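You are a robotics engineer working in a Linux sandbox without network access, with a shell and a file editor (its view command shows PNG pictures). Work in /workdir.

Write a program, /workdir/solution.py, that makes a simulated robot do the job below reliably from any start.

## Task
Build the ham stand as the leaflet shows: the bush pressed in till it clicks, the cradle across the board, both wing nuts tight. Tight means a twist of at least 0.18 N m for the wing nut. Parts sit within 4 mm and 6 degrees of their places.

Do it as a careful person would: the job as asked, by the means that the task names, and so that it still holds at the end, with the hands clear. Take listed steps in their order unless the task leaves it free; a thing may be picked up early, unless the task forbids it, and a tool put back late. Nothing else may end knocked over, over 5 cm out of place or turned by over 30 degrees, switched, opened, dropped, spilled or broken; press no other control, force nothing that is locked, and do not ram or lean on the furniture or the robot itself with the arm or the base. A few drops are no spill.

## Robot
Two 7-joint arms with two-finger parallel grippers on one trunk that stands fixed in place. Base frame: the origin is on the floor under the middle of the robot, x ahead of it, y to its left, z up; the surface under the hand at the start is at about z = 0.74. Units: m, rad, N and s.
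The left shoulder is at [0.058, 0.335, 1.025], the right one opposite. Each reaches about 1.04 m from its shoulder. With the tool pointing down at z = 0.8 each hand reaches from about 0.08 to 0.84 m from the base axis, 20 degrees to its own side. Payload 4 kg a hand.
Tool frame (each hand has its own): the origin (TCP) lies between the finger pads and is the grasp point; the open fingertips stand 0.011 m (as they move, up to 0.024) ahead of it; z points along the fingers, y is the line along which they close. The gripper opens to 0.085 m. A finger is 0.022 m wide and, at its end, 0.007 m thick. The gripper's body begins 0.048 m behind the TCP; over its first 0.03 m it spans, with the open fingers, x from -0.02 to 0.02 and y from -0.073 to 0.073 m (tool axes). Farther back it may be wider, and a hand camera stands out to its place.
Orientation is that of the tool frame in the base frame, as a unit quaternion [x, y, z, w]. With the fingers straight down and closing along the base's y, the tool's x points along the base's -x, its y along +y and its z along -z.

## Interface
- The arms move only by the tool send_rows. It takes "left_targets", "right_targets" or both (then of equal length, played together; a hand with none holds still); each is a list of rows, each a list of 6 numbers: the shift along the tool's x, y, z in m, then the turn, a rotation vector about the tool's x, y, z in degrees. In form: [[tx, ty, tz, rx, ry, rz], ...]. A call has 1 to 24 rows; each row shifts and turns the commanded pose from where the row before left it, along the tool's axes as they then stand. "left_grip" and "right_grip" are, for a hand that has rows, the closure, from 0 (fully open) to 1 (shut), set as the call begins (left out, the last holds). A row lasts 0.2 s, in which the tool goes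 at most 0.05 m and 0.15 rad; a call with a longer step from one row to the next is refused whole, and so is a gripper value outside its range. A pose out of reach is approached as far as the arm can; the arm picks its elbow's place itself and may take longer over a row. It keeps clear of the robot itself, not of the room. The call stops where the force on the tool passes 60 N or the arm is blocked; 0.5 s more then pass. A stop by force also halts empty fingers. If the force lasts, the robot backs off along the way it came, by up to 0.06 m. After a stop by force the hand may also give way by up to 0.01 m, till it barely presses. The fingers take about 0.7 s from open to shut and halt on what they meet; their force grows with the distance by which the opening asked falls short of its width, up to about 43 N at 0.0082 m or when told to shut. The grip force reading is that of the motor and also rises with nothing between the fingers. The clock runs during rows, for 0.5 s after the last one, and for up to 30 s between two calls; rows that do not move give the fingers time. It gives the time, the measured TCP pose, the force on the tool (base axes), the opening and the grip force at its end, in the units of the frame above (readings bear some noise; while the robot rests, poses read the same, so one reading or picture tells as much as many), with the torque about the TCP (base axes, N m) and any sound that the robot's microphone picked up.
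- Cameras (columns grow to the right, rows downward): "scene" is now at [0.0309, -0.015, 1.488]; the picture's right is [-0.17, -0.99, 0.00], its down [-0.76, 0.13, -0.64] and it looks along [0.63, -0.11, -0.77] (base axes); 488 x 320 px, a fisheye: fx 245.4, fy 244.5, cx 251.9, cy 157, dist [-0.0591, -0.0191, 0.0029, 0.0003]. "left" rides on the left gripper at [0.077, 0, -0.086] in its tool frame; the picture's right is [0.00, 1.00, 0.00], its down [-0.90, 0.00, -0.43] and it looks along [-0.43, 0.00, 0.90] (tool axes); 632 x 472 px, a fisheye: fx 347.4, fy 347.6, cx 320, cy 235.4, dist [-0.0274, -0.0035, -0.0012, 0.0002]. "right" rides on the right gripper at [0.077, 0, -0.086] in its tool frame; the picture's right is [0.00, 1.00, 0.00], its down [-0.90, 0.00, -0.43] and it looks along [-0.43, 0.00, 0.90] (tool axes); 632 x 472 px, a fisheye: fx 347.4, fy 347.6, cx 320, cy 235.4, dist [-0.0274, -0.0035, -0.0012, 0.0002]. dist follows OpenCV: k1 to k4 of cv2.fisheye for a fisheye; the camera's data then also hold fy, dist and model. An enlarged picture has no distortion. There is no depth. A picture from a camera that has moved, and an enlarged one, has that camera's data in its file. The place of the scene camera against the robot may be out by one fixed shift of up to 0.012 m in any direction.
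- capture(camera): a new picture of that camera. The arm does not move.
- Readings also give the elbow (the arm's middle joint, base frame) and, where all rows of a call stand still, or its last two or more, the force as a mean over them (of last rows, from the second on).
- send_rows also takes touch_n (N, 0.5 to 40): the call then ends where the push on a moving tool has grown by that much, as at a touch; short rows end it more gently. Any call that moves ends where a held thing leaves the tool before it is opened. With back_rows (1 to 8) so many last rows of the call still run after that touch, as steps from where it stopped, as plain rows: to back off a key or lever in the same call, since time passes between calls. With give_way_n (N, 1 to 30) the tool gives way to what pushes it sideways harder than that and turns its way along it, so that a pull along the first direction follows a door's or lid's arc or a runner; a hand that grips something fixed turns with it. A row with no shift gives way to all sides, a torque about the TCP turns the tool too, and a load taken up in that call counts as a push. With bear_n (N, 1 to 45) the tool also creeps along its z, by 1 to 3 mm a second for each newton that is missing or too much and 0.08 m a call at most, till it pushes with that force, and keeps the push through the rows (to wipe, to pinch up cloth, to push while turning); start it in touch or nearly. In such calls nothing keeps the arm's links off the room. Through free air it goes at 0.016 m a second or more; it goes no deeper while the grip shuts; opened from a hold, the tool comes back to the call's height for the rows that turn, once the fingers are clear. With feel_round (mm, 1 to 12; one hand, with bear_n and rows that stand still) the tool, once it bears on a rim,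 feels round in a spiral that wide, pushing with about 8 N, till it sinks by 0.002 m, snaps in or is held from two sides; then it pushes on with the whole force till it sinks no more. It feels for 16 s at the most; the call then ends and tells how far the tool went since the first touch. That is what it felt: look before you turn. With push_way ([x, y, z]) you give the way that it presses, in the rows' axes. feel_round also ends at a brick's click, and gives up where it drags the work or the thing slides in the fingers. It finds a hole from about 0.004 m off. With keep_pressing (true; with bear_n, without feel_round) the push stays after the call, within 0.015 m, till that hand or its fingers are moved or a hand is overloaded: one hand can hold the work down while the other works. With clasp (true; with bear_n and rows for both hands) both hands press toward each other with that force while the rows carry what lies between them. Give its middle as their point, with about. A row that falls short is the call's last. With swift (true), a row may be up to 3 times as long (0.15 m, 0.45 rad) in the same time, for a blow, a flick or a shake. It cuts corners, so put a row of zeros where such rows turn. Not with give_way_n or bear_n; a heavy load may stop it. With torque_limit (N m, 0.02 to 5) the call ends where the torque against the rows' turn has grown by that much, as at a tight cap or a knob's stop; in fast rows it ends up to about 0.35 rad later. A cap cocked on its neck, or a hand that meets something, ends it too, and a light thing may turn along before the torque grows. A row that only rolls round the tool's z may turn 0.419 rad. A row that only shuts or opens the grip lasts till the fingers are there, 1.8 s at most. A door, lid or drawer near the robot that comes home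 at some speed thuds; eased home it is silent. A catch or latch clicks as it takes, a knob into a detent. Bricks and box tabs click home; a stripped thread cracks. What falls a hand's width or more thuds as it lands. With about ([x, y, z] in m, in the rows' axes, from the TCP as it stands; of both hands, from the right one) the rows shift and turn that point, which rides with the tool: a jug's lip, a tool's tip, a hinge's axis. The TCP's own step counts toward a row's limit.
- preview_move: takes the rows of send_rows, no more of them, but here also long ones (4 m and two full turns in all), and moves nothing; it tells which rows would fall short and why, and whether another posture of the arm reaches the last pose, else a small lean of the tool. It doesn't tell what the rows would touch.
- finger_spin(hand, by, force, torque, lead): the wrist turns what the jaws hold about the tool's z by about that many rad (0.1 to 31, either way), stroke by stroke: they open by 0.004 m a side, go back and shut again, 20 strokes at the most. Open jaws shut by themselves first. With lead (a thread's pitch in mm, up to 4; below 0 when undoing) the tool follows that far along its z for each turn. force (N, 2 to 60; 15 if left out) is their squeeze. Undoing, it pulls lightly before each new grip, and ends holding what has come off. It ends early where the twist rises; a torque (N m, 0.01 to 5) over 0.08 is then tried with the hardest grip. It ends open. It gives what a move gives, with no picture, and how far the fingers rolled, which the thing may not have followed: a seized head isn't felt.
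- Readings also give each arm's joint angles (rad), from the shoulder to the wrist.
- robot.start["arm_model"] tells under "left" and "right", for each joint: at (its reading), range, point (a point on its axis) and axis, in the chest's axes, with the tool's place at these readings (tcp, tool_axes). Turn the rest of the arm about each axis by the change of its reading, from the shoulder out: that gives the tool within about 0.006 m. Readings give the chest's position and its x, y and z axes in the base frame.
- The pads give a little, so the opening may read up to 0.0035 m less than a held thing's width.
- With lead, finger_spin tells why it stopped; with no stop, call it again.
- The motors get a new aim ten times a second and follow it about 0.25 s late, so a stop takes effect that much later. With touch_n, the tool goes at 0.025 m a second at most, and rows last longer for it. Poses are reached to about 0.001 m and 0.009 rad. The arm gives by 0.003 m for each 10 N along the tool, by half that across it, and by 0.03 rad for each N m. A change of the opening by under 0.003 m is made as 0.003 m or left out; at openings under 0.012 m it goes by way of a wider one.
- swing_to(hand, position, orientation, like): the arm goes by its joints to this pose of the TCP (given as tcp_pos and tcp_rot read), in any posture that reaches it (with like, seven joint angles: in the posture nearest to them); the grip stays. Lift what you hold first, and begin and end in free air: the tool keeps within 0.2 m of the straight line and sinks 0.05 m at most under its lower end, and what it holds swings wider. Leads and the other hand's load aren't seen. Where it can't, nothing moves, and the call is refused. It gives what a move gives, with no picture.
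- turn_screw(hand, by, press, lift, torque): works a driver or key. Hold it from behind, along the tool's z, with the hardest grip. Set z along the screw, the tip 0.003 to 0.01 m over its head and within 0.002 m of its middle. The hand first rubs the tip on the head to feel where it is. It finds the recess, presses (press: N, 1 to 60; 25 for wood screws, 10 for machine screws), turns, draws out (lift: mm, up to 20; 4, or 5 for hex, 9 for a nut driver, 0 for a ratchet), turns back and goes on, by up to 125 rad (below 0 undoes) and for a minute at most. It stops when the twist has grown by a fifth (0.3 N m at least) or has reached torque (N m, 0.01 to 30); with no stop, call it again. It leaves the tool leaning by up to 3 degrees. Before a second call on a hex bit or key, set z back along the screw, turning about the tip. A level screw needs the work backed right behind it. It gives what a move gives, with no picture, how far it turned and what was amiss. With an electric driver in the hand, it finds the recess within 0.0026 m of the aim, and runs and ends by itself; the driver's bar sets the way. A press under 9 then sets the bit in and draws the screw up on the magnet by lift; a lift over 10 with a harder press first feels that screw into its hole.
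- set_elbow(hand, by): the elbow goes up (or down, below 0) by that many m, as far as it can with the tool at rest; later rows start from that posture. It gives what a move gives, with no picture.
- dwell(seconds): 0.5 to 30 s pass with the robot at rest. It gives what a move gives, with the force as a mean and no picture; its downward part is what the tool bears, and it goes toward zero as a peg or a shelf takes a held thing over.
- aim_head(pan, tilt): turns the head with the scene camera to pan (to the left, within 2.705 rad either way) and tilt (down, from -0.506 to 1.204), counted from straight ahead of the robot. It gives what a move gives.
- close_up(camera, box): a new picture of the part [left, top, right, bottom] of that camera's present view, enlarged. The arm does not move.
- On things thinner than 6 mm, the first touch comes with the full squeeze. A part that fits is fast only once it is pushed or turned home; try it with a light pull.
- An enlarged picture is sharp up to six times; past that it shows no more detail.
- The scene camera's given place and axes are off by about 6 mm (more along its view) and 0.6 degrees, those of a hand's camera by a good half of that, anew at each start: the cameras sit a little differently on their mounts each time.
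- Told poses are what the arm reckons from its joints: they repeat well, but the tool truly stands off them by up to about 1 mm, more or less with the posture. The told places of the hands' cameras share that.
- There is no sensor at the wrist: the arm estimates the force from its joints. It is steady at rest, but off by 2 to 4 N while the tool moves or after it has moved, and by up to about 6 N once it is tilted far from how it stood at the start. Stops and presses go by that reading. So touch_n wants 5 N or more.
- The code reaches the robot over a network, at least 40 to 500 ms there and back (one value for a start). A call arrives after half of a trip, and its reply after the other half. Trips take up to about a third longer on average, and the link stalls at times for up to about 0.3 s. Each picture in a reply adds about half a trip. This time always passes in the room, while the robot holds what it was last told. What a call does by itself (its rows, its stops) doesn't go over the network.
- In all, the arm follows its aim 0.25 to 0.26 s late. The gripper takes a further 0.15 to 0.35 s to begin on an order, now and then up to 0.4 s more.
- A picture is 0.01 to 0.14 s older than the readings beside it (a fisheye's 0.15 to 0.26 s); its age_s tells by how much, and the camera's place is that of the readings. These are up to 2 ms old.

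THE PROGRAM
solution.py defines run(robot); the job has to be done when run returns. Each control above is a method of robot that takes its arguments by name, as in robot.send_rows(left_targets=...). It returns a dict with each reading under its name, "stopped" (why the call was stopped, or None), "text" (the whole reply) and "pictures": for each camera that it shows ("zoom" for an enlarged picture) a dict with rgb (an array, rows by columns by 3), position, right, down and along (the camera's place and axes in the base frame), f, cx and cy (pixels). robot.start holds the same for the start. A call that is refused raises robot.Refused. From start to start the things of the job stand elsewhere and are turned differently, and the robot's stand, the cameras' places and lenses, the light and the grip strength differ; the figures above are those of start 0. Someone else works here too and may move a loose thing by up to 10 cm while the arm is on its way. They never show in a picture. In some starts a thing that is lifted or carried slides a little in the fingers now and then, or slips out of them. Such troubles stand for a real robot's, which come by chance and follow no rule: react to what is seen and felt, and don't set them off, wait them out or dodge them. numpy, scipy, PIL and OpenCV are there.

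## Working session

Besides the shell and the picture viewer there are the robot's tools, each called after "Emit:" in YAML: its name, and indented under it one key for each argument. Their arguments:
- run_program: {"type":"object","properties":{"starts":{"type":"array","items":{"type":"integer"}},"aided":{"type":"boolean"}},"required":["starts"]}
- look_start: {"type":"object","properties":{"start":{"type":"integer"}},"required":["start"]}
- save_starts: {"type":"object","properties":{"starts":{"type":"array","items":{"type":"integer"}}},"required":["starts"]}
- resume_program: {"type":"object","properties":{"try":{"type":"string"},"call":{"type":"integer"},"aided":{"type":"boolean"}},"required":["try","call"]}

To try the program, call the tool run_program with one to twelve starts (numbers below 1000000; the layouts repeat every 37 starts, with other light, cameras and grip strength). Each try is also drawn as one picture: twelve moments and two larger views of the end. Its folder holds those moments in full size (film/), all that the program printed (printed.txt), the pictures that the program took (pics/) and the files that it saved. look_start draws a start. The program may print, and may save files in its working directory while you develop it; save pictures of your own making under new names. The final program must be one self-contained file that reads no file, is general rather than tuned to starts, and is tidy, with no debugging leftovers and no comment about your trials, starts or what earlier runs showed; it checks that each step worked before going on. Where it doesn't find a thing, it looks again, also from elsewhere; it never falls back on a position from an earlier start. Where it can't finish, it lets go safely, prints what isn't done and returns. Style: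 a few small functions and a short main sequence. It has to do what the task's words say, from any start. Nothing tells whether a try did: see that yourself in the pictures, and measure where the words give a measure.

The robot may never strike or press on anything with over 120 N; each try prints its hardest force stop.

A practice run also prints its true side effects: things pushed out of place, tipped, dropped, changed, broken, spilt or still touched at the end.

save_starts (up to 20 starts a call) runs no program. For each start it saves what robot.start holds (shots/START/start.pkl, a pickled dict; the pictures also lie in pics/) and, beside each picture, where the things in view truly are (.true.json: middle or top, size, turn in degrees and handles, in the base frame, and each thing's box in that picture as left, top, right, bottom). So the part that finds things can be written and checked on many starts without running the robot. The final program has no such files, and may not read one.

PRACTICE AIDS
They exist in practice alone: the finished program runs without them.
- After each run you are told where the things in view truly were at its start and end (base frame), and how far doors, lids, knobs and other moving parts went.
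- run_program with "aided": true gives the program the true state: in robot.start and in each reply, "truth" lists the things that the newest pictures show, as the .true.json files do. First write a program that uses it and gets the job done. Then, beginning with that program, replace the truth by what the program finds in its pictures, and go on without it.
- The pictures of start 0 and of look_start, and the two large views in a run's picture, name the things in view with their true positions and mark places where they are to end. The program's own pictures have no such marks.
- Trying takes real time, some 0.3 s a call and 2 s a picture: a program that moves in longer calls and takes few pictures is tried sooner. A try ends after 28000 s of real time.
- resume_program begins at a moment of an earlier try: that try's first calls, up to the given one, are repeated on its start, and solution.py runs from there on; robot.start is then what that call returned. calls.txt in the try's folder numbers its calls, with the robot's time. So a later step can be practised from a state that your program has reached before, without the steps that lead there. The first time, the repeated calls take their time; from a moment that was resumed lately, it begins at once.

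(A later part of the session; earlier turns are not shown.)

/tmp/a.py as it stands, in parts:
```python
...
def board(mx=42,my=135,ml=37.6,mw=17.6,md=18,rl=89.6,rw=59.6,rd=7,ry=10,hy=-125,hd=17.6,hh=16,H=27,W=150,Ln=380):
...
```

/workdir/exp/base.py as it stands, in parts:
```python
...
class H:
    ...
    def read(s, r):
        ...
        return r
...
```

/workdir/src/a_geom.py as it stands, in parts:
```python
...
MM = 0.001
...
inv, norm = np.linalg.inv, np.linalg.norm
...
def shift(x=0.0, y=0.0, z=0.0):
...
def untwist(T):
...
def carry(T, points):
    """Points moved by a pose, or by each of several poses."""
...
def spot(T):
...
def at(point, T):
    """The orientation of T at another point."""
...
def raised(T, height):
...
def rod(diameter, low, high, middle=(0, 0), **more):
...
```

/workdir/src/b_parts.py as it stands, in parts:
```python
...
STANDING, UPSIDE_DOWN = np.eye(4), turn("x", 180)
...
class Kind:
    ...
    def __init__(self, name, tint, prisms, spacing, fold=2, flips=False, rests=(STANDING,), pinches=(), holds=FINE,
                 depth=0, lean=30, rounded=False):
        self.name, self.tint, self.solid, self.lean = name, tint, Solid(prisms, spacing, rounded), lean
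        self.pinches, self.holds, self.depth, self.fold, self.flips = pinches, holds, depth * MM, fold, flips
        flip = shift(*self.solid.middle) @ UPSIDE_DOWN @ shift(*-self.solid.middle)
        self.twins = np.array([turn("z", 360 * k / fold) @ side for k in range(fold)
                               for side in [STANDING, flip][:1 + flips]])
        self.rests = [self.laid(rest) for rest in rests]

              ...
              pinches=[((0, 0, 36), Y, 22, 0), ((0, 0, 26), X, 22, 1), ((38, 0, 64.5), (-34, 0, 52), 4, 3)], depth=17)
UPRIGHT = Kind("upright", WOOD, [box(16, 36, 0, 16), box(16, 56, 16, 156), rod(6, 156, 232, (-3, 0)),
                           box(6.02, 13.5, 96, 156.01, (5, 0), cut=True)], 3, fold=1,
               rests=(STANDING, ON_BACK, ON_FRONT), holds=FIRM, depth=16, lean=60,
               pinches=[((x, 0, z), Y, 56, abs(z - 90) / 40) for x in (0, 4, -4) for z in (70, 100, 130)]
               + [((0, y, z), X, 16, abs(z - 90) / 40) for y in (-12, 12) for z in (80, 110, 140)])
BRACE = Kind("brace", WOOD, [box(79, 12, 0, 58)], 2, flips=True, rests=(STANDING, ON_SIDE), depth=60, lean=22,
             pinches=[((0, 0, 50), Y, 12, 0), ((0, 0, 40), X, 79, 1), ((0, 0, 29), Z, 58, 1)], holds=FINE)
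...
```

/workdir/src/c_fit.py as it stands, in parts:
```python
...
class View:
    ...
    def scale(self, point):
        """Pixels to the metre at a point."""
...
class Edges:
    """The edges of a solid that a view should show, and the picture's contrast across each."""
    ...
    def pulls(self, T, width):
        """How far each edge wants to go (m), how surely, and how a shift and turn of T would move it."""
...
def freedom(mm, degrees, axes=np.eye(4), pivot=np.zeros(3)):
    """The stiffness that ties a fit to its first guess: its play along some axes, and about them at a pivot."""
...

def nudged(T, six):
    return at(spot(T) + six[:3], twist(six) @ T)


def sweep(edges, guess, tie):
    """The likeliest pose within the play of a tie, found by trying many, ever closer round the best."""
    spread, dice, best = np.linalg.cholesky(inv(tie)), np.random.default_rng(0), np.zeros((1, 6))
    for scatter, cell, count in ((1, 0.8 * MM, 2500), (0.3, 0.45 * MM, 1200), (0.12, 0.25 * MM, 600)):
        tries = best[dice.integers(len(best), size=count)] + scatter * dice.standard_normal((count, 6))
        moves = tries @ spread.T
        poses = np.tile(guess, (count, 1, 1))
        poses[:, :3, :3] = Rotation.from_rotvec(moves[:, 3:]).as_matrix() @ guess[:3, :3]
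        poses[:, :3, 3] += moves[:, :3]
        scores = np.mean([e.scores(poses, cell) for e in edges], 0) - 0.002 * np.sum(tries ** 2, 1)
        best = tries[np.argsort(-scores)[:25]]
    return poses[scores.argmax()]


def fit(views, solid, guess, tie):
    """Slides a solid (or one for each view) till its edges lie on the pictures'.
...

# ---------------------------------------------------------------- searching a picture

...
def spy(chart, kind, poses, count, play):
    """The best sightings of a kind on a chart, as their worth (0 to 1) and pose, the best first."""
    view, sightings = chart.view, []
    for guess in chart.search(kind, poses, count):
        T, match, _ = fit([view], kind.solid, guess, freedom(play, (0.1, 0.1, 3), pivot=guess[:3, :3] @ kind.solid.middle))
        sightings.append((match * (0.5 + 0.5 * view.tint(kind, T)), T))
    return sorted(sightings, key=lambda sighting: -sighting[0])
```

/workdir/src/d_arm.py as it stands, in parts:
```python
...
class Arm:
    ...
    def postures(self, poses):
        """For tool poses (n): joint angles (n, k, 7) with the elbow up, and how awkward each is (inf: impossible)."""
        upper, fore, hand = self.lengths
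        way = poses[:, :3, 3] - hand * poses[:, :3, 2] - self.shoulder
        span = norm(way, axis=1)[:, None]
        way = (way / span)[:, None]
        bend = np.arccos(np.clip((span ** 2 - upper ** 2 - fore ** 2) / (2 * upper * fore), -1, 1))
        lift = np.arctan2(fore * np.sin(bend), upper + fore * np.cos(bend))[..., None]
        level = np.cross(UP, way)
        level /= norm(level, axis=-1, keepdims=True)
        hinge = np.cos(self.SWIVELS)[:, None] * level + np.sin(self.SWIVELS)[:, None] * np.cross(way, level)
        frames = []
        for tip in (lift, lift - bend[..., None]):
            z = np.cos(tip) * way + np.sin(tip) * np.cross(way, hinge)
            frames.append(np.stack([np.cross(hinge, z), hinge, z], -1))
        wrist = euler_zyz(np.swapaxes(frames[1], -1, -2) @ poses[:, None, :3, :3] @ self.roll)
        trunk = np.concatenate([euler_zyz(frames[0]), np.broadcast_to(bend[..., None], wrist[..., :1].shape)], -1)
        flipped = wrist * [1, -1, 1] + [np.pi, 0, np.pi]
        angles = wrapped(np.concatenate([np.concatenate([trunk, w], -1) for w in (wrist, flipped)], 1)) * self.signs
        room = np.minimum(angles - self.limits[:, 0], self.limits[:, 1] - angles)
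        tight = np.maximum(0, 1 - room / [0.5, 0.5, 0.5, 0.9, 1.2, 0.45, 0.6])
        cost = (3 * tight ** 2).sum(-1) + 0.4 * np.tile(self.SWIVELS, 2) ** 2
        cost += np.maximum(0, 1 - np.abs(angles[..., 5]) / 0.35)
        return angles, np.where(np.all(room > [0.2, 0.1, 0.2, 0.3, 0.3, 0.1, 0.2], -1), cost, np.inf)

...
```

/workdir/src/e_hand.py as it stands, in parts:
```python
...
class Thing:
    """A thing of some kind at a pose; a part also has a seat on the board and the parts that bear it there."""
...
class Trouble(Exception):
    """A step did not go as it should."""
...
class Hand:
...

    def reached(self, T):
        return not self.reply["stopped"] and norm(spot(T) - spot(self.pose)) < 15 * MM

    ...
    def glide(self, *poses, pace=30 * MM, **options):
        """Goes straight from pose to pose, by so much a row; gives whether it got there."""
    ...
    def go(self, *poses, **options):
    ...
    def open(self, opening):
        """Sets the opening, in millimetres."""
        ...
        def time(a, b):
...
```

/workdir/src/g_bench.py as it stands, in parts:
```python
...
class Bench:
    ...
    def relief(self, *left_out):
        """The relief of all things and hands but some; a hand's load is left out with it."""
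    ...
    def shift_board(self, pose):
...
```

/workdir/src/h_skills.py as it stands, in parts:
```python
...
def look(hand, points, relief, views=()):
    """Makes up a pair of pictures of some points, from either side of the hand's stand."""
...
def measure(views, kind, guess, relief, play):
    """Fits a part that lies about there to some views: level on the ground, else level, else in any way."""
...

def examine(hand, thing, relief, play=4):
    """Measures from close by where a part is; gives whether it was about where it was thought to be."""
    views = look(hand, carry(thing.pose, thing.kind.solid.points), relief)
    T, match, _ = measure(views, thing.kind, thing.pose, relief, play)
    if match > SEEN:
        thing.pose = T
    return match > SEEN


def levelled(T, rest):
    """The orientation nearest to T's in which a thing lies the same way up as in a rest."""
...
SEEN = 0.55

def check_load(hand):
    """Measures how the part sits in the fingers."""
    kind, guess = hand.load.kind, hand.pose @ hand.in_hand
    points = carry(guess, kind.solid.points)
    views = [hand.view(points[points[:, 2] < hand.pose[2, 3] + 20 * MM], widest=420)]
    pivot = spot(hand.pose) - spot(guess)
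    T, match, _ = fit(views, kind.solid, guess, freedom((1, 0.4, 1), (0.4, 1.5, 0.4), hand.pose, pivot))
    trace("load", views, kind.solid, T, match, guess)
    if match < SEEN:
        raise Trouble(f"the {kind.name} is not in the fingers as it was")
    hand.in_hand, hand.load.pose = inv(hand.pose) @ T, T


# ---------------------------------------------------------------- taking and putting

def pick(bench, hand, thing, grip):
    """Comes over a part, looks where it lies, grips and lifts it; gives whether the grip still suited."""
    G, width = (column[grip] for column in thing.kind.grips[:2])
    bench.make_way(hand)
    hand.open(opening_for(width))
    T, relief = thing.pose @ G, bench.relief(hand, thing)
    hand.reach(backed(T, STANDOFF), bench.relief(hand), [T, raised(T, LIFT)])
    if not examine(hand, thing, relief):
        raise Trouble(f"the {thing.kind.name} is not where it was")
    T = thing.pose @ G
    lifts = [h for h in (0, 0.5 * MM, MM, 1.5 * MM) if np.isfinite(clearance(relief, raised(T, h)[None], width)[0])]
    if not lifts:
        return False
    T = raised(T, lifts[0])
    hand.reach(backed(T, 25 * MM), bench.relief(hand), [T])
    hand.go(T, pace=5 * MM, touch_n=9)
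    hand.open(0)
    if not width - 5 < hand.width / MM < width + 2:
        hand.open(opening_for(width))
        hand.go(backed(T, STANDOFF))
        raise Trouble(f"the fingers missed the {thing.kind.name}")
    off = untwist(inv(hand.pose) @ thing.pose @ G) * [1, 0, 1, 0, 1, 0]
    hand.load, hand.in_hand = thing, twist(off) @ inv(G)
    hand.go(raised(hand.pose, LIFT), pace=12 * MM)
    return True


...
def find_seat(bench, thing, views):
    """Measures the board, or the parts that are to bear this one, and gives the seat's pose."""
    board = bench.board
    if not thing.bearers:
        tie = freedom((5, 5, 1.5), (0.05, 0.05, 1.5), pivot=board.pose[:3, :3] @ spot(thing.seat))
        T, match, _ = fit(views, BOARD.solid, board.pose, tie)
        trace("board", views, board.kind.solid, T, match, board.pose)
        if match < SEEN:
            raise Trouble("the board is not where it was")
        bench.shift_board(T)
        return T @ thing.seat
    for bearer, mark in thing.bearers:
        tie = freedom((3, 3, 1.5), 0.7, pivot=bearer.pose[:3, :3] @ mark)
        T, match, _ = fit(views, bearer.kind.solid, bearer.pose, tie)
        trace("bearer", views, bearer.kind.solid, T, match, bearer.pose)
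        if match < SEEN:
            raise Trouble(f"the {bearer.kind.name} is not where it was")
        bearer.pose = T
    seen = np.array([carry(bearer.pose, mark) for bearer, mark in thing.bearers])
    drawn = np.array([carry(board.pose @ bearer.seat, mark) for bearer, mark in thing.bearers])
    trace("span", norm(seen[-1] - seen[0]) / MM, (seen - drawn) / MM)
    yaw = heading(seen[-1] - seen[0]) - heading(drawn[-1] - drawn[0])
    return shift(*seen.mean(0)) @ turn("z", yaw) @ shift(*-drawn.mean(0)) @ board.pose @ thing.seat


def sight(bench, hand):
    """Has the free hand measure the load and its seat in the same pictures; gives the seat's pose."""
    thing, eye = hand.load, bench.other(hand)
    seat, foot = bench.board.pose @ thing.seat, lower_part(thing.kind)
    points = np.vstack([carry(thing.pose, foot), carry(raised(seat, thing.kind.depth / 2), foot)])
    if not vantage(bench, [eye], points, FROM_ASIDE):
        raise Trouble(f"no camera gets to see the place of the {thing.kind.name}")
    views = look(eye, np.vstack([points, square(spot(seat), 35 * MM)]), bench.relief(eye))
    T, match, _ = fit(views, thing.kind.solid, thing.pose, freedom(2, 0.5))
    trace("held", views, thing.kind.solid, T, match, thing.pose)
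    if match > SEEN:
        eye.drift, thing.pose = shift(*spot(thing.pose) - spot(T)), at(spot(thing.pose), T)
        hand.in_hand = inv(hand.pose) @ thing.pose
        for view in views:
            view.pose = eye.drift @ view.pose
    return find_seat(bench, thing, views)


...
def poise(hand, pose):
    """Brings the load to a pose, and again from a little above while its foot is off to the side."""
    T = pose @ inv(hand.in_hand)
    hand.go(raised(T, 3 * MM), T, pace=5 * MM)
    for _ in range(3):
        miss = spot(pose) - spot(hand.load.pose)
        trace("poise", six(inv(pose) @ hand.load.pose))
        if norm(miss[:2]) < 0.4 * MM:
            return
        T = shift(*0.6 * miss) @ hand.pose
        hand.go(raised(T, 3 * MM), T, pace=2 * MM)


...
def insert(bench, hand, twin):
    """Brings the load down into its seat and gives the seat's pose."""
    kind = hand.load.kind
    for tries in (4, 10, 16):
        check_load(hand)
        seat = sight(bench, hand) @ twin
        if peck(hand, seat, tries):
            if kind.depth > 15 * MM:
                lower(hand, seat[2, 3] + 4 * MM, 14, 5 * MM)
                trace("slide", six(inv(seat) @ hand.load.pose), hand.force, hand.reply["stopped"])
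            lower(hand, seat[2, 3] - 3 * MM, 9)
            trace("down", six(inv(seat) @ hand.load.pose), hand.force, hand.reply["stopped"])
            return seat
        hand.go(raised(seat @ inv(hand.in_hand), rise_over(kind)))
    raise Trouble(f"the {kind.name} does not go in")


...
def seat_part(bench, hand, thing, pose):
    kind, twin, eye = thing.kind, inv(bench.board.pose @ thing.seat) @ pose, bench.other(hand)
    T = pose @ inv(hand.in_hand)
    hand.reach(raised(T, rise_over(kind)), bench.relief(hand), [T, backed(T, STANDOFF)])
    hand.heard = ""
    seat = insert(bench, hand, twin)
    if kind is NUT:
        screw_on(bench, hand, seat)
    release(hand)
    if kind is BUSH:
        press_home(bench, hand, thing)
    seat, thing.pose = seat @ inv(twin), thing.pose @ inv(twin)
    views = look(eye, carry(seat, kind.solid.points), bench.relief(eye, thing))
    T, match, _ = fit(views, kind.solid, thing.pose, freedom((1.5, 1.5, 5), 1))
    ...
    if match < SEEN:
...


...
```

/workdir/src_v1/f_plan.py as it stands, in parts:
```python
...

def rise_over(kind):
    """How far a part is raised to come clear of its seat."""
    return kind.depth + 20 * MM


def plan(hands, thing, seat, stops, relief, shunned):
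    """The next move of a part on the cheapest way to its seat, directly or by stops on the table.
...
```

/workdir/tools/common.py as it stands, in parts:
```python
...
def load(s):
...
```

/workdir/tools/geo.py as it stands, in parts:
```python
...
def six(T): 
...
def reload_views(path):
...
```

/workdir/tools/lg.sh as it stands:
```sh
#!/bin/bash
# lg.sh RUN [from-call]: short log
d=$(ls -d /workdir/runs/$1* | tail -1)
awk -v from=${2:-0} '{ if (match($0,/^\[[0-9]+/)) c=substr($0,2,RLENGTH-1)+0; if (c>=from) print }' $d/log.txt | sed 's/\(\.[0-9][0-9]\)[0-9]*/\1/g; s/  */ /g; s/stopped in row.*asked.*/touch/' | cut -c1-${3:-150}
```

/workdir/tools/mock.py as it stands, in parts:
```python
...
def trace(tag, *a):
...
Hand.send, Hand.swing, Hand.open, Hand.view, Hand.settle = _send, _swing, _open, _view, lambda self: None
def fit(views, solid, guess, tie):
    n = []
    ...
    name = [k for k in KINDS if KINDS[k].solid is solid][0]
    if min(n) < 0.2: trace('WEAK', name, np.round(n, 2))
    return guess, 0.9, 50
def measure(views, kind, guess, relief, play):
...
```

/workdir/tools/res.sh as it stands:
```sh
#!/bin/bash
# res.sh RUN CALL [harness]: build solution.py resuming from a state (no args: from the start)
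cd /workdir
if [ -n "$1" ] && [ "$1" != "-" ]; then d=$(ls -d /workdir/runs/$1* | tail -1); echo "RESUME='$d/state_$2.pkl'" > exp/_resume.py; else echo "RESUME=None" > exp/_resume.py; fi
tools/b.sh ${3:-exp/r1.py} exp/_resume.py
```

```bash
cd /workdir && tools/lg.sh 021 300 200 | grep -v "poise\|route" | cut -c1-130
```

```text
[307 475s] v012 load upright match 0.76 moved [-0.03 0.09 -0.6 ] [-0.42 0.04 0.08] at [524.7 30. 773.8]
[311 480s] plan upright right 16 481 True 29.77
[322 500s] v013 measure upright match 0.20 moved [-5.12 -2.69 1.29] [ 0.04 -0.11 -0.52] at [519.8 27.5 739.9]
[322 500s] TROUBLE the upright is not where it was
[322 500s] vantage right 0.25 [0. 0. 0.3] [0.49 0.84 0.22]
[326 506s] worth 0.79
[328 517s] v014 measure upright match 0.81 moved [-0.18 0.82 0.95] [0. 0.01 1.56] at [508.1 40. 759.9]
[328 517s] v015 measure upright match 0.42 moved [-0.3 -0.19 6.92] [-0. 0.01 1.17] at [691. 181.7 765.9]
[328 517s] v016 measure upright match 0.36 moved [ 0.8 -1.17 16.28] [-0. 0.01 1.73] at [691.4 181.6 775.2]
[328 517s] v017 measure upright match 0.65 moved [-1.18 0.4 -0.73] [-0. 0.01 1.64] at [507.2 39.5 758.2]
[328 517s] cand upright 0.81 1.0 [599.37 111.67 759.91]
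[331 520s] v018 measure upright match 0.48 moved [ 0.08 -1.1 -11.61] [-0. 0.01 -1.74] at [506.1 41.7 748.3]
[331 520s] v019 measure upright match 0.29 moved [ 0.41 -0.75 7.11] [ 0. 0. -0.69] at [691.9 181.4 767. ]
[331 520s] v020 measure upright match 0.22 moved [ 0.92 -1.95 15.4 ] [-0. 0. 0.61] at [690.8 182.3 775.3]
[331 520s] v021 measure upright match 0.50 moved [ 0.31 -1.51 -11.61] [-0. 0.01 -2.04] at [506. 41.8 748.3]
[331 520s] ground 0.50 0.29
[331 520s] worth 0.77
[333 522s] v022 measure upright match 0.96 moved [-1.59 -1.56 0.98] [ 0.65 -15.03 -1.44] at [508.1 42. 750. ]
[333 522s] v023 measure upright match 0.37 moved [ -4.04 2.5 -12.35] [-0.02 0.03 4.45] at [683.7 190. 761.8]
[333 522s] v024 measure upright match 0.50 moved [-1.21 -0.8 -0.09] [ -1.32 -11.99 0.14] at [690.2 180.2 791.8]
[333 522s] v025 measure upright match 0.93 moved [-1.6 -1.34 0.44] [ 0.52 -14.74 -1.32] at [508.1 42. 750.1]
[333 522s] cand upright 0.96 0.98 [599.18 109.23 775.15]
[336 526s] v026 measure upright match 0.93 moved [-0.15 -1.1 1.94] [-0.13 -0.79 -0.28] at [508. 41.2 750.9]
[336 526s] v027 measure upright match 0.28 moved [ 1.83 -1.12 -16.89] [-0.46 15.07 -0.12] at [695.6 175.3 758.3]
[336 526s] v028 measure upright match 0.27 moved [-0.67 -1.33 0.2 ] [-0.33 15.06 -1.15] at [694.3 173.4 775.4]
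[336 526s] v029 measure upright match 0.91 moved [-0.12 -1.03 1.75] [-0.27 -0.64 -0.25] at [507.9 41.2 751.1]
[336 526s] ground 0.93 0.47
[336 526s] plan upright left 56 160 False 45.00
[345 551s] v030 measure upright match 0.85 moved [ 1.22 -0.3 -1.9 ] [-0.61 -0.15 0.17] at [509.4 40.4 749.5]
[355 570s] v031 load upright match 0.91 moved [0.29 0.34 0.11] [-0.32 0.2 0.03] at [524. 29.5 775.5]
[359 576s] plan upright right 16 481 True 29.77
[370 594s] v032 measure upright match 0.12 moved [ 0.69 -3.45 -1.38] [-0.1 0.1 -3.57] at [525.2 26.8 740. ]
[370 594s] TROUBLE the upright is not where it was
[370 594s] vantage left 0.25 [ 0. -0. 0.3] [ 0.33 -0.92 0.22]
[375 604s] worth 0.76
[377 614s] v033 measure upright match 0.87 moved [ 0.79 -0.9 1.22] [-0.02 -0.02 -0. ] at [446.1 73.4 750.9]
[377 614s] v034 measure upright match 0.39 moved [-0.01 -0.73 -1.63] [-0.02 -0.01 -0.03] at [559.6 275.5 748.1]
[377 614s] v035 measure upright match 0.32 moved [-0.05 -0.78 -1.65] [-0.02 -0.01 0.01] at [559.5 275.4 748.1]
[377 614s] v036 measure upright match 0.68 moved [ 0.65 -0.82 1.09] [-0.02 -0.02 0.12] at [446.2 73.4 750.8]
[377 614s] cand upright 0.87 0.96 [503.25 174.35 750.95]
[380 618s] v037 measure upright match 0.91 moved [-0.12 -0.48 -0.17] [ 0.03 -0.02 -0.14] at [445.8 73. 750.7]
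[380 618s] v038 measure upright match 0.41 moved [-0.12 0.28 -2.37] [-0.01 0.01 0.15] at [560. 275.7 748.6]
[380 618s] v039 measure upright match 0.32 moved [-0.69 -0.64 -2.63] [-0. 0. 0.23] at [559.3 274.9 748.3]
[380 618s] v040 measure upright match 0.69 moved [-0.34 -0.14 -2.28] [ 0. 0. -0.06] at [445.7 73.3 748.6]
[380 618s] ground 0.90 2.69
[380 618s] plan upright right 56 330 True 89.96
[389 632s] v041 measure upright match 0.74 moved [-0.16 -1.12 1.33] [-0.03 0.01 -0.37] at [445. 72.3 752.1]
[399 654s] v042 load upright match 0.70 moved [0.32 0.2 0.15] [-0.19 -0.54 0.04] at [634.5 152.8 787.1]
[399 654s] vantage left 6.40 [0. 0.2 0.14] [ 0. -0.37 0.93]
[406 667s] v043 held upright match 0.87 moved [0.41 1.07 1.2 ] [ 0.07 -0.83 0.37] at [636.6 154. 788.3]
[406 667s] v044 board board match 0.81 moved [-1.43 -0.01 -2.93] [0.09 0.05 0.05] at [672.9 18.9 765. ]
[411 675s] peck [0. 0. 0.] [0.43 0.45 8.25 0.41 0.29 0.01] [-2.8 -0.7 -4.1] None
[412 675s] slide [0.32 0.36 4.89 0.41 0.12 0.01] [-2.3 -0.8 -1.5] None
[413 677s] down [ 1. 0.3 1.18 0.33 -0.2 -0.07] [-2.8 -3.8 5. ] None
[421 684s] v045 seated upright match 0.88 moved [-0.16 -0.35 0.51] [ 0.01 -0.07 0.05] at [631.1 153.7 749.3]
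[421 684s] STATE brace
[421 684s] plan brace left 79 699 False 45.00
[433 714s] v046 measure brace match 0.89 moved [-0.9 -0.29 -1.31] [-0.02 0.02 -0.18] at [ 630.6 -275.3 756.6]
[437 720s] REFUSED swing_to it found no way there; nothing moved
[437 720s] REFUSED swing_to it found no way there; nothing moved
[437 720s] REFUSED swing_to it found no way there; nothing moved
[438 722s] REFUSED swing_to it found no way there; nothing moved
[438 722s] REFUSED swing_to it found no way there; nothing moved
[438 722s] Traceback (most recent call last):
 File "solution.py", line 1563, in run
 fit_part(bench, thing)
 ~~~~~~~~^^^^^^^^^^^^^^
 File "solution.py", line 1391, in fit_part
 set_down(bench, hand, goal)
 ~~~~~~~~^^^^^^^^^^^^^^^^^^^
 File "solution.py", line 1231, in set_down
 hand.reach(raised(T, LIFT), bench.relief(hand), [T, backed(T, STANDOFF)])
 ~~~~~~~~~~^^^^^^^^^^^^^^^^^^^^^^^^^^^^^^^^^^^^^^^^^^^^^^^^^^^^^^^^^^^^^^^
 File "solution.py", line 890, in reach
 raise Trouble(f"the {self.name} arm finds no free way")
<run_path>.Trouble: the left arm finds no free way
```

```bash
cd /workdir && ls runs/021_start3/ runs/021_start3/film | grep -v "^v0" | head -40; sed -n 304,323p runs/021_start3/calls.txt | tr '\n' ';'; grep -n "SOUND\|STOP" runs/021_start3/log.txt | head
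```

```text
runs/021_start3/:
calls.txt
film
film.png
log.txt
pics
printed.txt
solution.py
state_271.pkl
state_421.pkl

runs/021_start3/film:
00_405s.png
01_426s.png
02_449s.png
03_474s.png
04_500s.png
05_526s.png
06_554s.png
07_584s.png
08_616s.png
09_652s.png
10_689s.png
11_722s.png
304 471.4 s swing_to;305 473.8 s send_rows;306 474.9 s dwell;307 474.9 s close_up;308 476.3 s send_rows;309 477.4 s send_rows;310 478.4 s send_rows;311 479.8 s send_rows;312 481.9 s send_rows;313 487.5 s swing_to;314 488.9 s send_rows;315 493.8 s swing_to;316 495.2 s send_rows;317 496.2 s send_rows;318 497.3 s dwell;319 497.4 s close_up;320 498.6 s send_rows;321 499.7 s dwell;322 499.7 s close_up;323 502.4 s send_rows;
```

View /workdir/runs/021_start3/film.png

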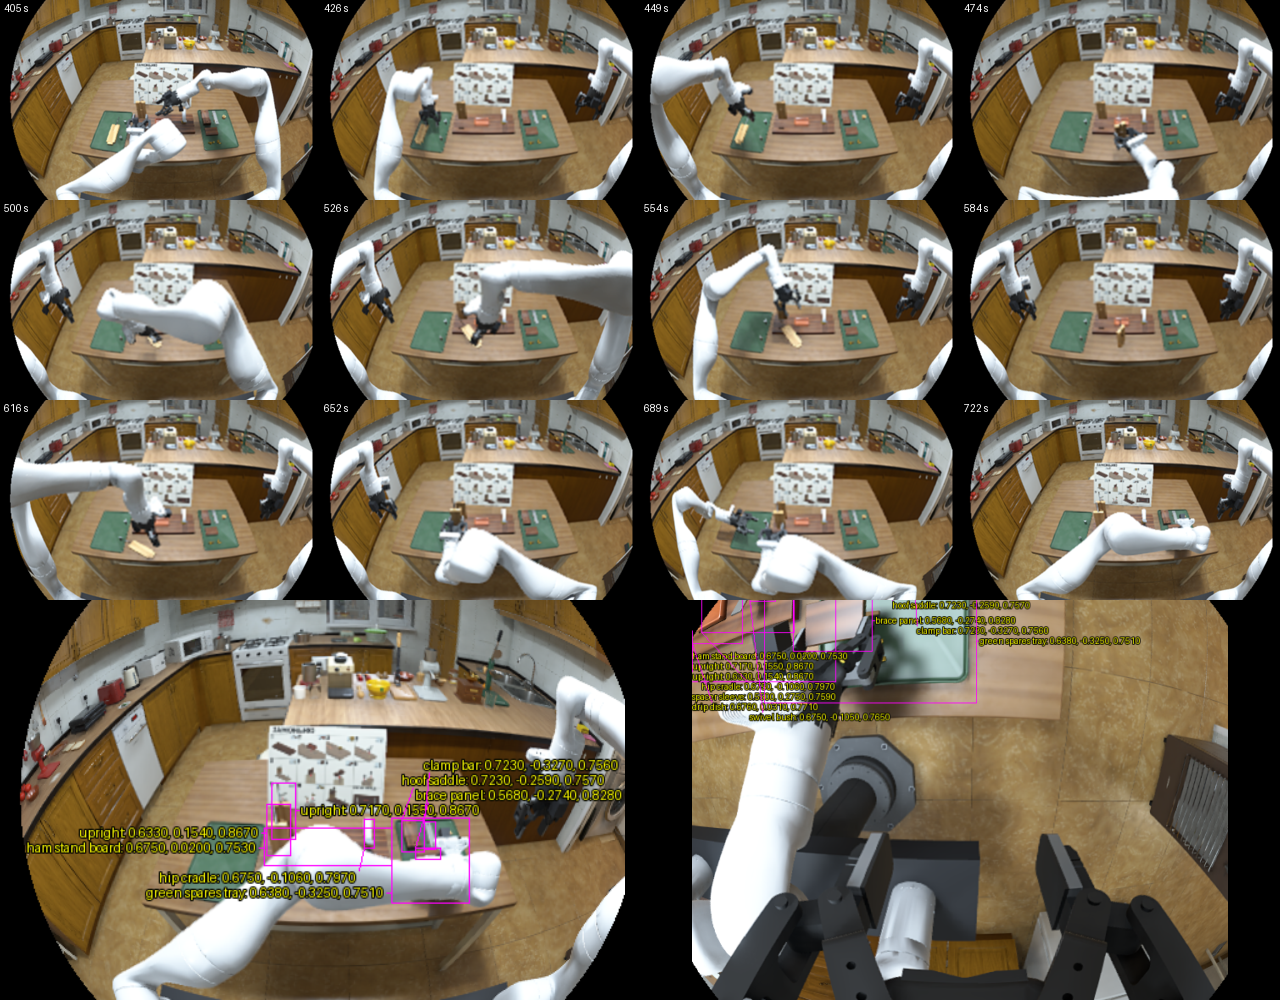

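```bash
cd /workdir && python3 - <<'EOF'
def sub(path, old, new):
    s = open(path).read(); assert old in s, (path, old[:60]); open(path, 'w').write(s.replace(old, new))
sub('src/h_skills.py', '''def examine(hand, thing, relief, play=4):
    """Measures from close by where a part is; gives whether it was about where it was thought to be."""
    views = look(hand, carry(thing.pose, thing.kind.solid.points), relief)
    T, match, _ = measure(views, thing.kind, thing.pose, relief, play)
''', '''def examine(bench, hand, thing):
    """Measures from close by where a part is; gives whether it was about where it was thought to be."""
    views = look(hand, carry(thing.pose, thing.kind.solid.points), bench.relief(hand))
    T, match, _ = measure(views, thing.kind, thing.pose, bench.relief(thing, *bench.hands), 4)
''')
sub('src/h_skills.py', 'examine(hand, thing, relief):', 'examine(bench, hand, thing):')
sub('src/h_skills.py', 'bench.relief(eye, thing))', 'bench.relief(eye))')
sub('src/h_skills.py', '''        eye.drift, thing.pose = shift(*spot(thing.pose) - spot(T)), at(spot(thing.pose), T)
''', '''        eye.drift = shift(*spot(hand.pose) - spot(T @ inv(hand.in_hand)))
        thing.pose = eye.drift @ T
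''')
sub('src/h_skills.py', '''        bench.shift_board(T)
''', '''        bench.shift_board(at([*spot(T)[:2], board.pose[2, 3]], levelled(T, STANDING)))
''')
sub('src/d_arm.py', '''        way = poses[:, :3, 3] - hand * poses[:, :3, 2] - self.shoulder
''', '''        way = poses[:, :3, 3] - hand * poses[:, :3, 2] - self.shoulder
        apart = norm(way[:, :2] - [0.34, -2.25 * self.shoulder[1]], axis=1)[:, None]
''')
sub('src/d_arm.py', '''        cost += np.maximum(0, 1 - np.abs(angles[..., 5]) / 0.35)
        return angles, np.where(np.all(room > [0.2, 0.1, 0.2, 0.3, 0.3, 0.1, 0.2], -1), cost, np.inf)''', '''        cost += np.maximum(0, 1 - np.abs(angles[..., 5]) / 0.35) + np.maximum(0, 0.36 - apart) * 20
        return angles, np.where(np.all(room > [0.2, 0.1, 0.2, 0.3, 0.3, 0.1, 0.2], -1) & (apart > 0.25), cost, np.inf)''')
sub('src/d_arm.py', '''and how awkward each is (inf: impossible)."""''', '''and how awkward each is (inf: impossible).

        It is awkward for a joint to be near its stop, and for the wrist to be near where the other arm waits.
        """''')
EOF
python3 tools/mock.py -v 3 2>&1 | cut -c1-330 | sed 's/| vantage[^|]*//g; s/| route[^|]*//g' | tail -9; tools/res.sh 021 421
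```

```text
  upright  104s cpu 2 |  left 56 207 False 75.0 |  left 16 647 True 30.0 
  brace    115s cpu 4 |  right 79 664 False 75.0 |  left 12 294 True 0.0 
  saddle    66s cpu 2 |  right 50 186 True 30.0 
  sleeve    65s cpu 3 |  left 15 319 True 15.0 | WEAK sleeve [0.2  0.17]
  sleeve    57s cpu 2 |  left 15 295 True 0.0 
  bar       67s cpu 1 |  right 22 309 True 30.0 
  wing nut  57s cpu 2 |  left 15 316 True 15.0 
  wing nut  61s cpu 2 |  right 37 824 True 30.0 
  total 841 s, cpu 26
```

Emit:
resume_program:
  try: "021_start3"
  call: 421
  aided: true

```text
start 3: the program ran to its end; ended at 801 s after 70 calls; force stops 0; side effects: none; picture: runs/022_start3/film.png
truly, at the start (base frame, m): ham stand board middle [0.675, 0.02, 0.753], turned -90.0 degrees; upright middle [0.626, 0.418, 0.752], turned -93.0 degrees; spacer sleeve middle [0.554, 0.273, 0.759], turned -93.0 degrees; upright middle [0.622, 0.332, 0.752], turned -93.0 degrees; spacer sleeve middle [0.684, 0.267, 0.759], turned -93.0 degrees; brace panel middle [0.603, -0.275, 0.758], turned 116.0 degrees; hoof saddle middle [0.723, -0.259, 0.757], turned -90.0 degrees; clamp bar middle [0.723, -0.327, 0.756], turned -90.0 degrees; hip cradle middle [0.723, -0.393, 0.783], turned -90.0 degrees; drip dish middle [0.603, -0.383, 0.754], turned 0.0 degrees; wing nut middle [0.52, -0.256, 0.754], turned -90.0 degrees; wing nut middle [0.522, -0.309, 0.751], turned 12.0 degrees; swivel bush middle [0.497, -0.363, 0.755], turned 63.0 degrees; green spares tray middle [0.638, -0.325, 0.751], turned -90.0 degrees; green parts tray middle [0.628, 0.354, 0.746], turned -93.0 degrees; ham stand leaflet middle [0.96, 0.025, 0.873], turned -96.0 degrees
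truly, at the end (base frame, m): ham stand board middle [0.675, 0.02, 0.753], turned -90.0 degrees; upright middle [0.725, 0.155, 0.867], turned -90.0 degrees; upright middle [0.622, 0.146, 0.869], turned 90.0 degrees; brace panel middle [0.67, 0.148, 0.884], turned 95.0 degrees; hoof saddle middle [0.723, -0.259, 0.757], turned -90.0 degrees; clamp bar middle [0.723, -0.327, 0.756], turned -90.0 degrees; hip cradle middle [0.675, -0.106, 0.797], turned -90.0 degrees; drip dish middle [0.676, 0.031, 0.771], turned -90.0 degrees; swivel bush middle [0.675, -0.105, 0.765], turned -151.0 degrees; ham stand leaflet middle [0.96, 0.025, 0.873], turned -96.0 degrees; green parts tray middle [0.628, 0.354, 0.746], turned -93.0 degrees; green spares tray middle [0.638, -0.325, 0.751], turned -90.0 degrees
```

```bash
cd /workdir && tools/lg.sh 022 300 200 | grep -v "poise\|route" | cut -c1-130
```

```text
[422 685s] STATE brace
[422 685s] plan brace right 79 664 False 75.00
[433 709s] v001 measure brace match 0.78 moved [0.1 0.51 0.08] [-0. 0.01 0.07] at [ 573.6 -274.1 758. ]
[438 721s] REFUSED swing_to it found no way there; nothing moved
[438 721s] REFUSED swing_to it found no way there; nothing moved
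[443 731s] v002 load brace match 0.97 moved [-0.13 -0.17 -1.51] [ 0.27 -0.03 0.13] at [523.9 99.6 773.2]
[447 736s] plan brace left 12 282 True 0.16
[458 759s] v003 measure brace match 0.72 moved [-1.78 -1.15 1.02] [-0.06 -0.33 -0.1 ] at [520.9 98.8 740.3]
[467 771s] v004 load brace match 0.60 moved [-1.29 0.08 -1.11] [ 0.02 1.17 -0.62] at [670.9 153.1 923.5]
[467 771s] vantage right 6.57 [ 0. -0.2 0.14] [-0. 0.37 0.93]
[474 782s] v005 held brace match 0.41 moved [ 1.15 -2.01 0.09] [-0.21 0.19 -0.23] at [671.9 151. 923.6]
[474 782s] v006 bearer upright match 0.82 moved [1.52 0.75 3.19] [ 0.8 -0.26 -0.06] at [717.5 156.1 751.8]
[474 782s] v007 bearer upright match 0.65 moved [ 1.72 -5.17 3.96] [1.59 0.14 0.03] at [632.5 151.7 753.3]
[474 782s] span 74.64 [[ 1.96 -0.14 3.11]
 [ 1.6 -6.63 4.46]]
[479 790s] peck [0. 0. 0.] [ 0. 1.09 52.14 -0.39 -0.23 -0.41] [2. 3.8 2.9] None
[480 792s] slide [-1.41 2.8 3.94 -0.04 -0.01 -0.07] [5. 1.7 1.3] None
[481 794s] down [-1.87 2.09 -1.56 -0.15 -0.01 -0.07] [3.2 2.8 3.4] None
[489 801s] v008 seated brace match 0.20 moved [ 2.87 -0.68 3.67] [-0.14 0.2 -0.17] at [677.8 150. 852.2]
[489 801s] Traceback (most recent call last):
 File "solution.py", line 1568, in run
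 fit_part(bench, thing)
 ~~~~~~~~^^^^^^^^^^^^^^
 File "solution.py", line 1395, in fit_part
 return seat_part(bench, hand, thing, goal)
 File "solution.py", line 1376, in seat_part
 raise Trouble(f"the {kind.name} is not in its seat")
<run_path>.Trouble: the brace is not in its seat
```

```bash
cd /workdir && cat > tools/pics.py <<'EOF'
"""pics.py RUN n[:side] ... -> view/a.png (halves of overlays, 3 to a row)"""
import sys, glob, cv2, numpy as np
d = sorted(glob.glob('/workdir/runs/%s*' % sys.argv[1]))[-1]; ims = []
for a in sys.argv[2:]:
    n, _, side = a.partition(':'); im = cv2.imread(glob.glob('%s/v%03d_*.jpg' % (d, int(n)))[0])
    for k in ([int(side)] if side else range(im.shape[1] // 632)):
        t = im[:, 632 * k:632 * k + 632].copy(); cv2.putText(t, a, (5, 22), 0, 0.7, (0, 255, 255), 2); ims.append(t)
cols = 2 if len(ims) in (2, 4) else min(3, len(ims)); ims += [ims[0] * 0] * (-len(ims) % cols)
M = np.vstack([np.hstack(ims[i:i + cols]) for i in range(0, len(ims), cols)]); s = min(1, 1300 / M.shape[1])
cv2.imwrite('/workdir/view/a.png', cv2.resize(M, None, fx=s, fy=s, interpolation=cv2.INTER_AREA))
EOF
python3 tools/pics.py 022 7 5:0 4
```

```text
(no output)
```

View /workdir/view/a.png

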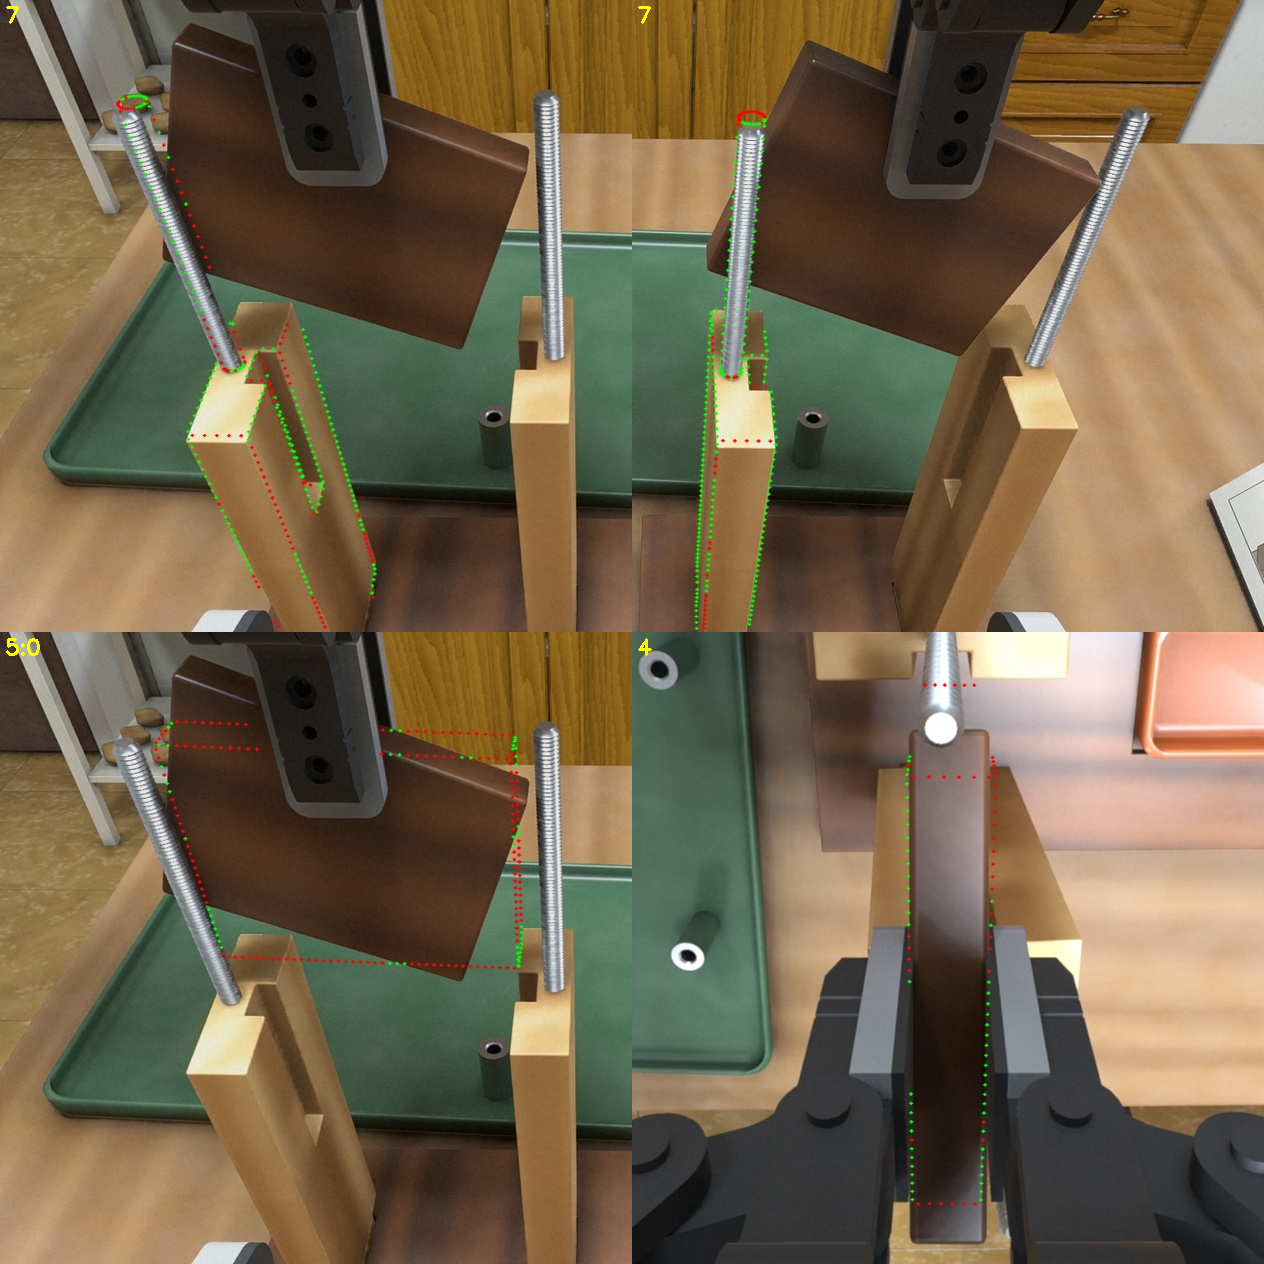

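```bash
cd /workdir && cat > /tmp/f.py <<'EOF'
import sys; sys.path.insert(0,'/workdir/tools')
from geo import *
rng=np.random.default_rng(0)
for n in (6,7):
    d,vs=reload_views('/workdir/runs/022_start3/v%03d.pkl'%n)
    g=d['guess']; mark=np.array([5,0,156])*MM
    for k in range(6):
        gg=shift(*rng.normal(0,1.5,3)*MM*(k>0))@g; t0=time.time()
        T,m,e=fit(vs,UPRIGHT.solid,gg,freedom((3,3,1.5),0.7,pivot=g[:3,:3]@mark))
        print(n,'%.2f %.0f'%(m,e),(carry(T,mark)*1000).round(1),six(T@inv(g))[3:],'%.1fs'%(time.time()-t0))
print(vs[0].pose@np.r_[0,0,0,1],vs[1].pose@np.r_[0,0,0,1], vs[0].scale(carry(T,mark))/1000)
EOF
python3 /tmp/f.py
```

```text
6 0.82 240 [712.3 154.1 907.8] [ 0.8  -0.26 -0.06] 0.4s
6 0.83 245 [712.3 154.1 907.8] [ 0.79 -0.26 -0.08] 0.1s
6 0.81 238 [712.3 154.1 907.7] [ 0.78 -0.26 -0.07] 0.1s
6 0.82 241 [712.3 154.1 907.8] [ 0.8  -0.27 -0.07] 0.1s
6 0.71 178 [712.2 153.9 904.9] [ 0.6  -0.23 -0.15] 0.1s
6 0.81 232 [712.3 154.1 907.8] [ 0.79 -0.26 -0.05] 0.1s
7 0.65 139 [637.9 147.7 909.2] [1.59 0.14 0.03] 0.4s
7 0.72 176 [637.9 147.3 908.2] [ 2.37  0.14 -0.  ] 0.1s
7 0.69 157 [637.9 147.8 907.4] [2.26 0.15 0.01] 0.1s
7 0.77 215 [637.8 147.1 908.3] [2.88 0.08 0.1 ] 0.1s
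7 0.82 241 [637.7 146.4 908.9] [ 3.6  -0.01  0.2 ] 0.1s
7 0.71 170 [637.9 147.6 907.7] [ 2.31  0.15 -0.  ] 0.1s
[ 0.731 -0.047  1.074  1.   ] [ 0.612 -0.046  1.076  1.   ] 3.523733772474476
```

```bash
cd /workdir && python3 - <<'EOF'
def sub(path, old, new):
    s = open(path).read(); assert old in s, (path, old[:60]); open(path, 'w').write(s.replace(old, new))
sub('src/c_fit.py', 'def sweep(edges, guess, tie):', 'def sweep(edges, guess, tie, seed):')
sub('src/c_fit.py', 'default_rng(0)', 'default_rng(seed)')
s = open('src/c_fit.py').read()
a, b = s.index('def fit('), s.index('# ---------------------------------------------------------------- searching a picture')
s = s[:a] + '''def refine(edges, T, guess, tie):
    for width in np.geomspace(0.6 * MM, 0.15 * MM, 8):
        stiffness, force = tie.copy(), -tie @ np.r_[spot(T) - spot(guess), untwist(T @ inv(guess))[3:]]
        for e in edges:
            gap, sure, lever = e.pulls(T, width)
            weight = sure * 12 / max(len(gap), 40) / max(width / 2, 0.15 * MM, 0.5 / e.scale) ** 2
            stiffness += lever.T @ (lever * weight[:, None])
            force += lever.T @ (weight * gap)
        T = nudged(T, np.linalg.solve(stiffness, force))
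    found = np.concatenate([e.found(T) for e in edges])
    return Fit(T, found.sum() / max(len(found), 25, 0.25 * sum(e.framed for e in edges)), np.sum(found - 0.4))


def fit(views, solid, guess, tie, tries=3):
    """Slides a solid (or one for each view) till its edges lie on the pictures'.

    Gives its pose, the share of its edges that are found, and how much speaks for it in all.
    """
    def edges(T):
        return [Edges(view, shape, T) for view, shape in zip(views, solid if isinstance(solid, list) else [solid] * 2)]

    first = edges(guess)
    starts = [sweep(first, guess, tie, seed) for seed in range(tries)]
    return max((refine(edges(T), T, guess, tie) for T in starts), key=lambda found: found.evidence)


''' + s[b:]
s = s.replace('def nudged(', 'Fit = namedtuple("Fit", "pose match evidence")\n\n\ndef nudged(')
s = s.replace("pivot=guess[:3, :3] @ kind.solid.middle))", "pivot=guess[:3, :3] @ kind.solid.middle), 1)")
open('src/c_fit.py', 'w').write(s)
sub('src/b_parts.py', 'rod(6, 156, 232, (-3, 0)),', 'rod(6, 156, 230.8, (-3, 0)), rod(6, 230.8, 232, (-3, 0), taper=0.6),')
sub('src/b_parts.py', 'depth=0, lean=30, rounded=False):', 'depth=0, rise=20, lean=30, rounded=False):')
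sub('src/b_parts.py', '''        flip = shift(''', '''        self.rise = self.depth + rise * MM
        flip = shift(''')
sub('src/b_parts.py', 'depth=60, lean=22,', 'depth=60, rise=88, lean=22,')
sub('src/f_plan.py', '''def rise_over(kind):
    """How far a part is raised to come clear of its seat."""
    return kind.depth + 20 * MM


''', '')
sub('src/f_plan.py', 'rise_over(kind)', 'kind.rise')
sub('src/h_skills.py', 'rise_over(kind)', 'kind.rise')
s = open('src/h_skills.py').read()
a, b = s.index('def check_load('), s.index('# ---------------------------------------------------------------- taking and putting')
s = s[:a] + '''def find_load(hand, views, blur):
    """Finds a hand's load in some views, where it was gripped or where it has slid to."""
    kind, guess = hand.load.kind, hand.pose @ hand.in_hand
    gripped, slid = (fit(views, kind.solid, guess, freedom(np.hypot((mm, 0.3, mm), blur), (0.4, degrees, 0.4), hand.pose,
                                                           spot(hand.pose) - spot(guess)), tries)
                     for mm, degrees, tries in ((1, 1.2, 3), (4, 8, 6)))
    best = slid if slid.evidence > gripped.evidence + 0.1 * abs(gripped.evidence) + 3 else gripped
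    trace("load", views, kind.solid, *best[:2], guess, gripped[1:], slid[1:])
    if best.match < SEEN:
        raise Trouble(f"the {kind.name} is not in the fingers as it was")
    return best.pose


def check_load(hand):
    """Measures with its own camera how the part sits in a hand."""
    points = carry(hand.load.pose, hand.load.kind.solid.points)
    hand.hold(find_load(hand, [hand.view(points[points[:, 2] < hand.pose[2, 3] + 20 * MM], widest=420)], 0.3))


''' + s[b:]
a, b = s.index('    T, match, _ = fit(views, thing.kind.solid, thing.pose, freedom(2, 0.5))'), s.index('    return find_seat(bench, thing, views)')
s = s[:a] + '''    T = find_load(hand, views, 1.8)
    eye.drift = shift(*spot(hand.pose) - spot(T @ inv(hand.in_hand)))
    hand.hold(eye.drift @ T)
    for view in views:
        view.pose = eye.drift @ view.pose
''' + s[b:]
s = s.replace('''    hand.go(raised(T, 3 * MM), T, pace=5 * MM)
    for _ in range(3):
''', '''    hand.glide(raised(T, max(hand.pose[2, 3] - T[2, 3], 0) + 2 * MM), T, pace=5 * MM, touch_n=12)
    for _ in range(3):
''')
s = s.replace('''        if norm(miss[:2]) < 0.4 * MM:
''', '''        if norm(miss[:2]) < 0.4 * MM or hand.reply["stopped"]:
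''')
s = s.replace("carry(raised(seat, thing.kind.depth / 2), foot)", "carry(raised(seat, thing.kind.depth / 2), foot)")
open('src/h_skills.py', 'w').write(s)
sub('src/e_hand.py', '''    def reached(self''', '''    def hold(self, pose):
        """Notes where the load is."""
        self.in_hand, self.load.pose = inv(self.pose) @ pose, pose

    def reached(self''')
sub('tools/mock.py', 'def fit(views, solid, guess, tie):', 'def fit(views, solid, guess, tie, tries=0):')
sub('tools/mock.py', "if min(n) < 0.2: trace", "if min(n) < 0.2 and tries < 6: trace")
sub('tools/mock.py', 'return guess, 0.9, 50', 'return Fit(guess, 0.9, 50)')
EOF
cat > /tmp/f.py <<'EOF'
import sys; sys.path.insert(0,'/workdir/tools')
from geo import *
d,vs=reload_views('/workdir/runs/022_start3/v004.pkl')
class H: pass
h=H(); h.pose=vs[0].blockers[0][1]; h.in_hand=inv(h.pose)@d['guess']; h.load=Thing(BRACE)
import geo; geo.trace=lambda *a: print(a[6:])
t0=time.time(); T=find_load(h,vs,0.3); print(six(inv(d['guess'])@T), time.time()-t0)
EOF
python3 /tmp/f.py; python3 tools/mock.py -v 3 2>&1 | cut -c1-330 | sed 's/| vantage[^|]*//g; s/| route[^|]*//g' | grep brace; tools/res.sh 022 422
```

```text
((np.float32(0.6207345), np.float32(23.618599)), (np.float32(0.80585396), np.float32(34.49758)))
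[ 15.71  -0.45  -0.75  -0.03 -12.83  -0.18] 0.32712888717651367
  brace    119s cpu 4 |  right 79 664 False 75.0 |  left 12 319 True 15.0 
```

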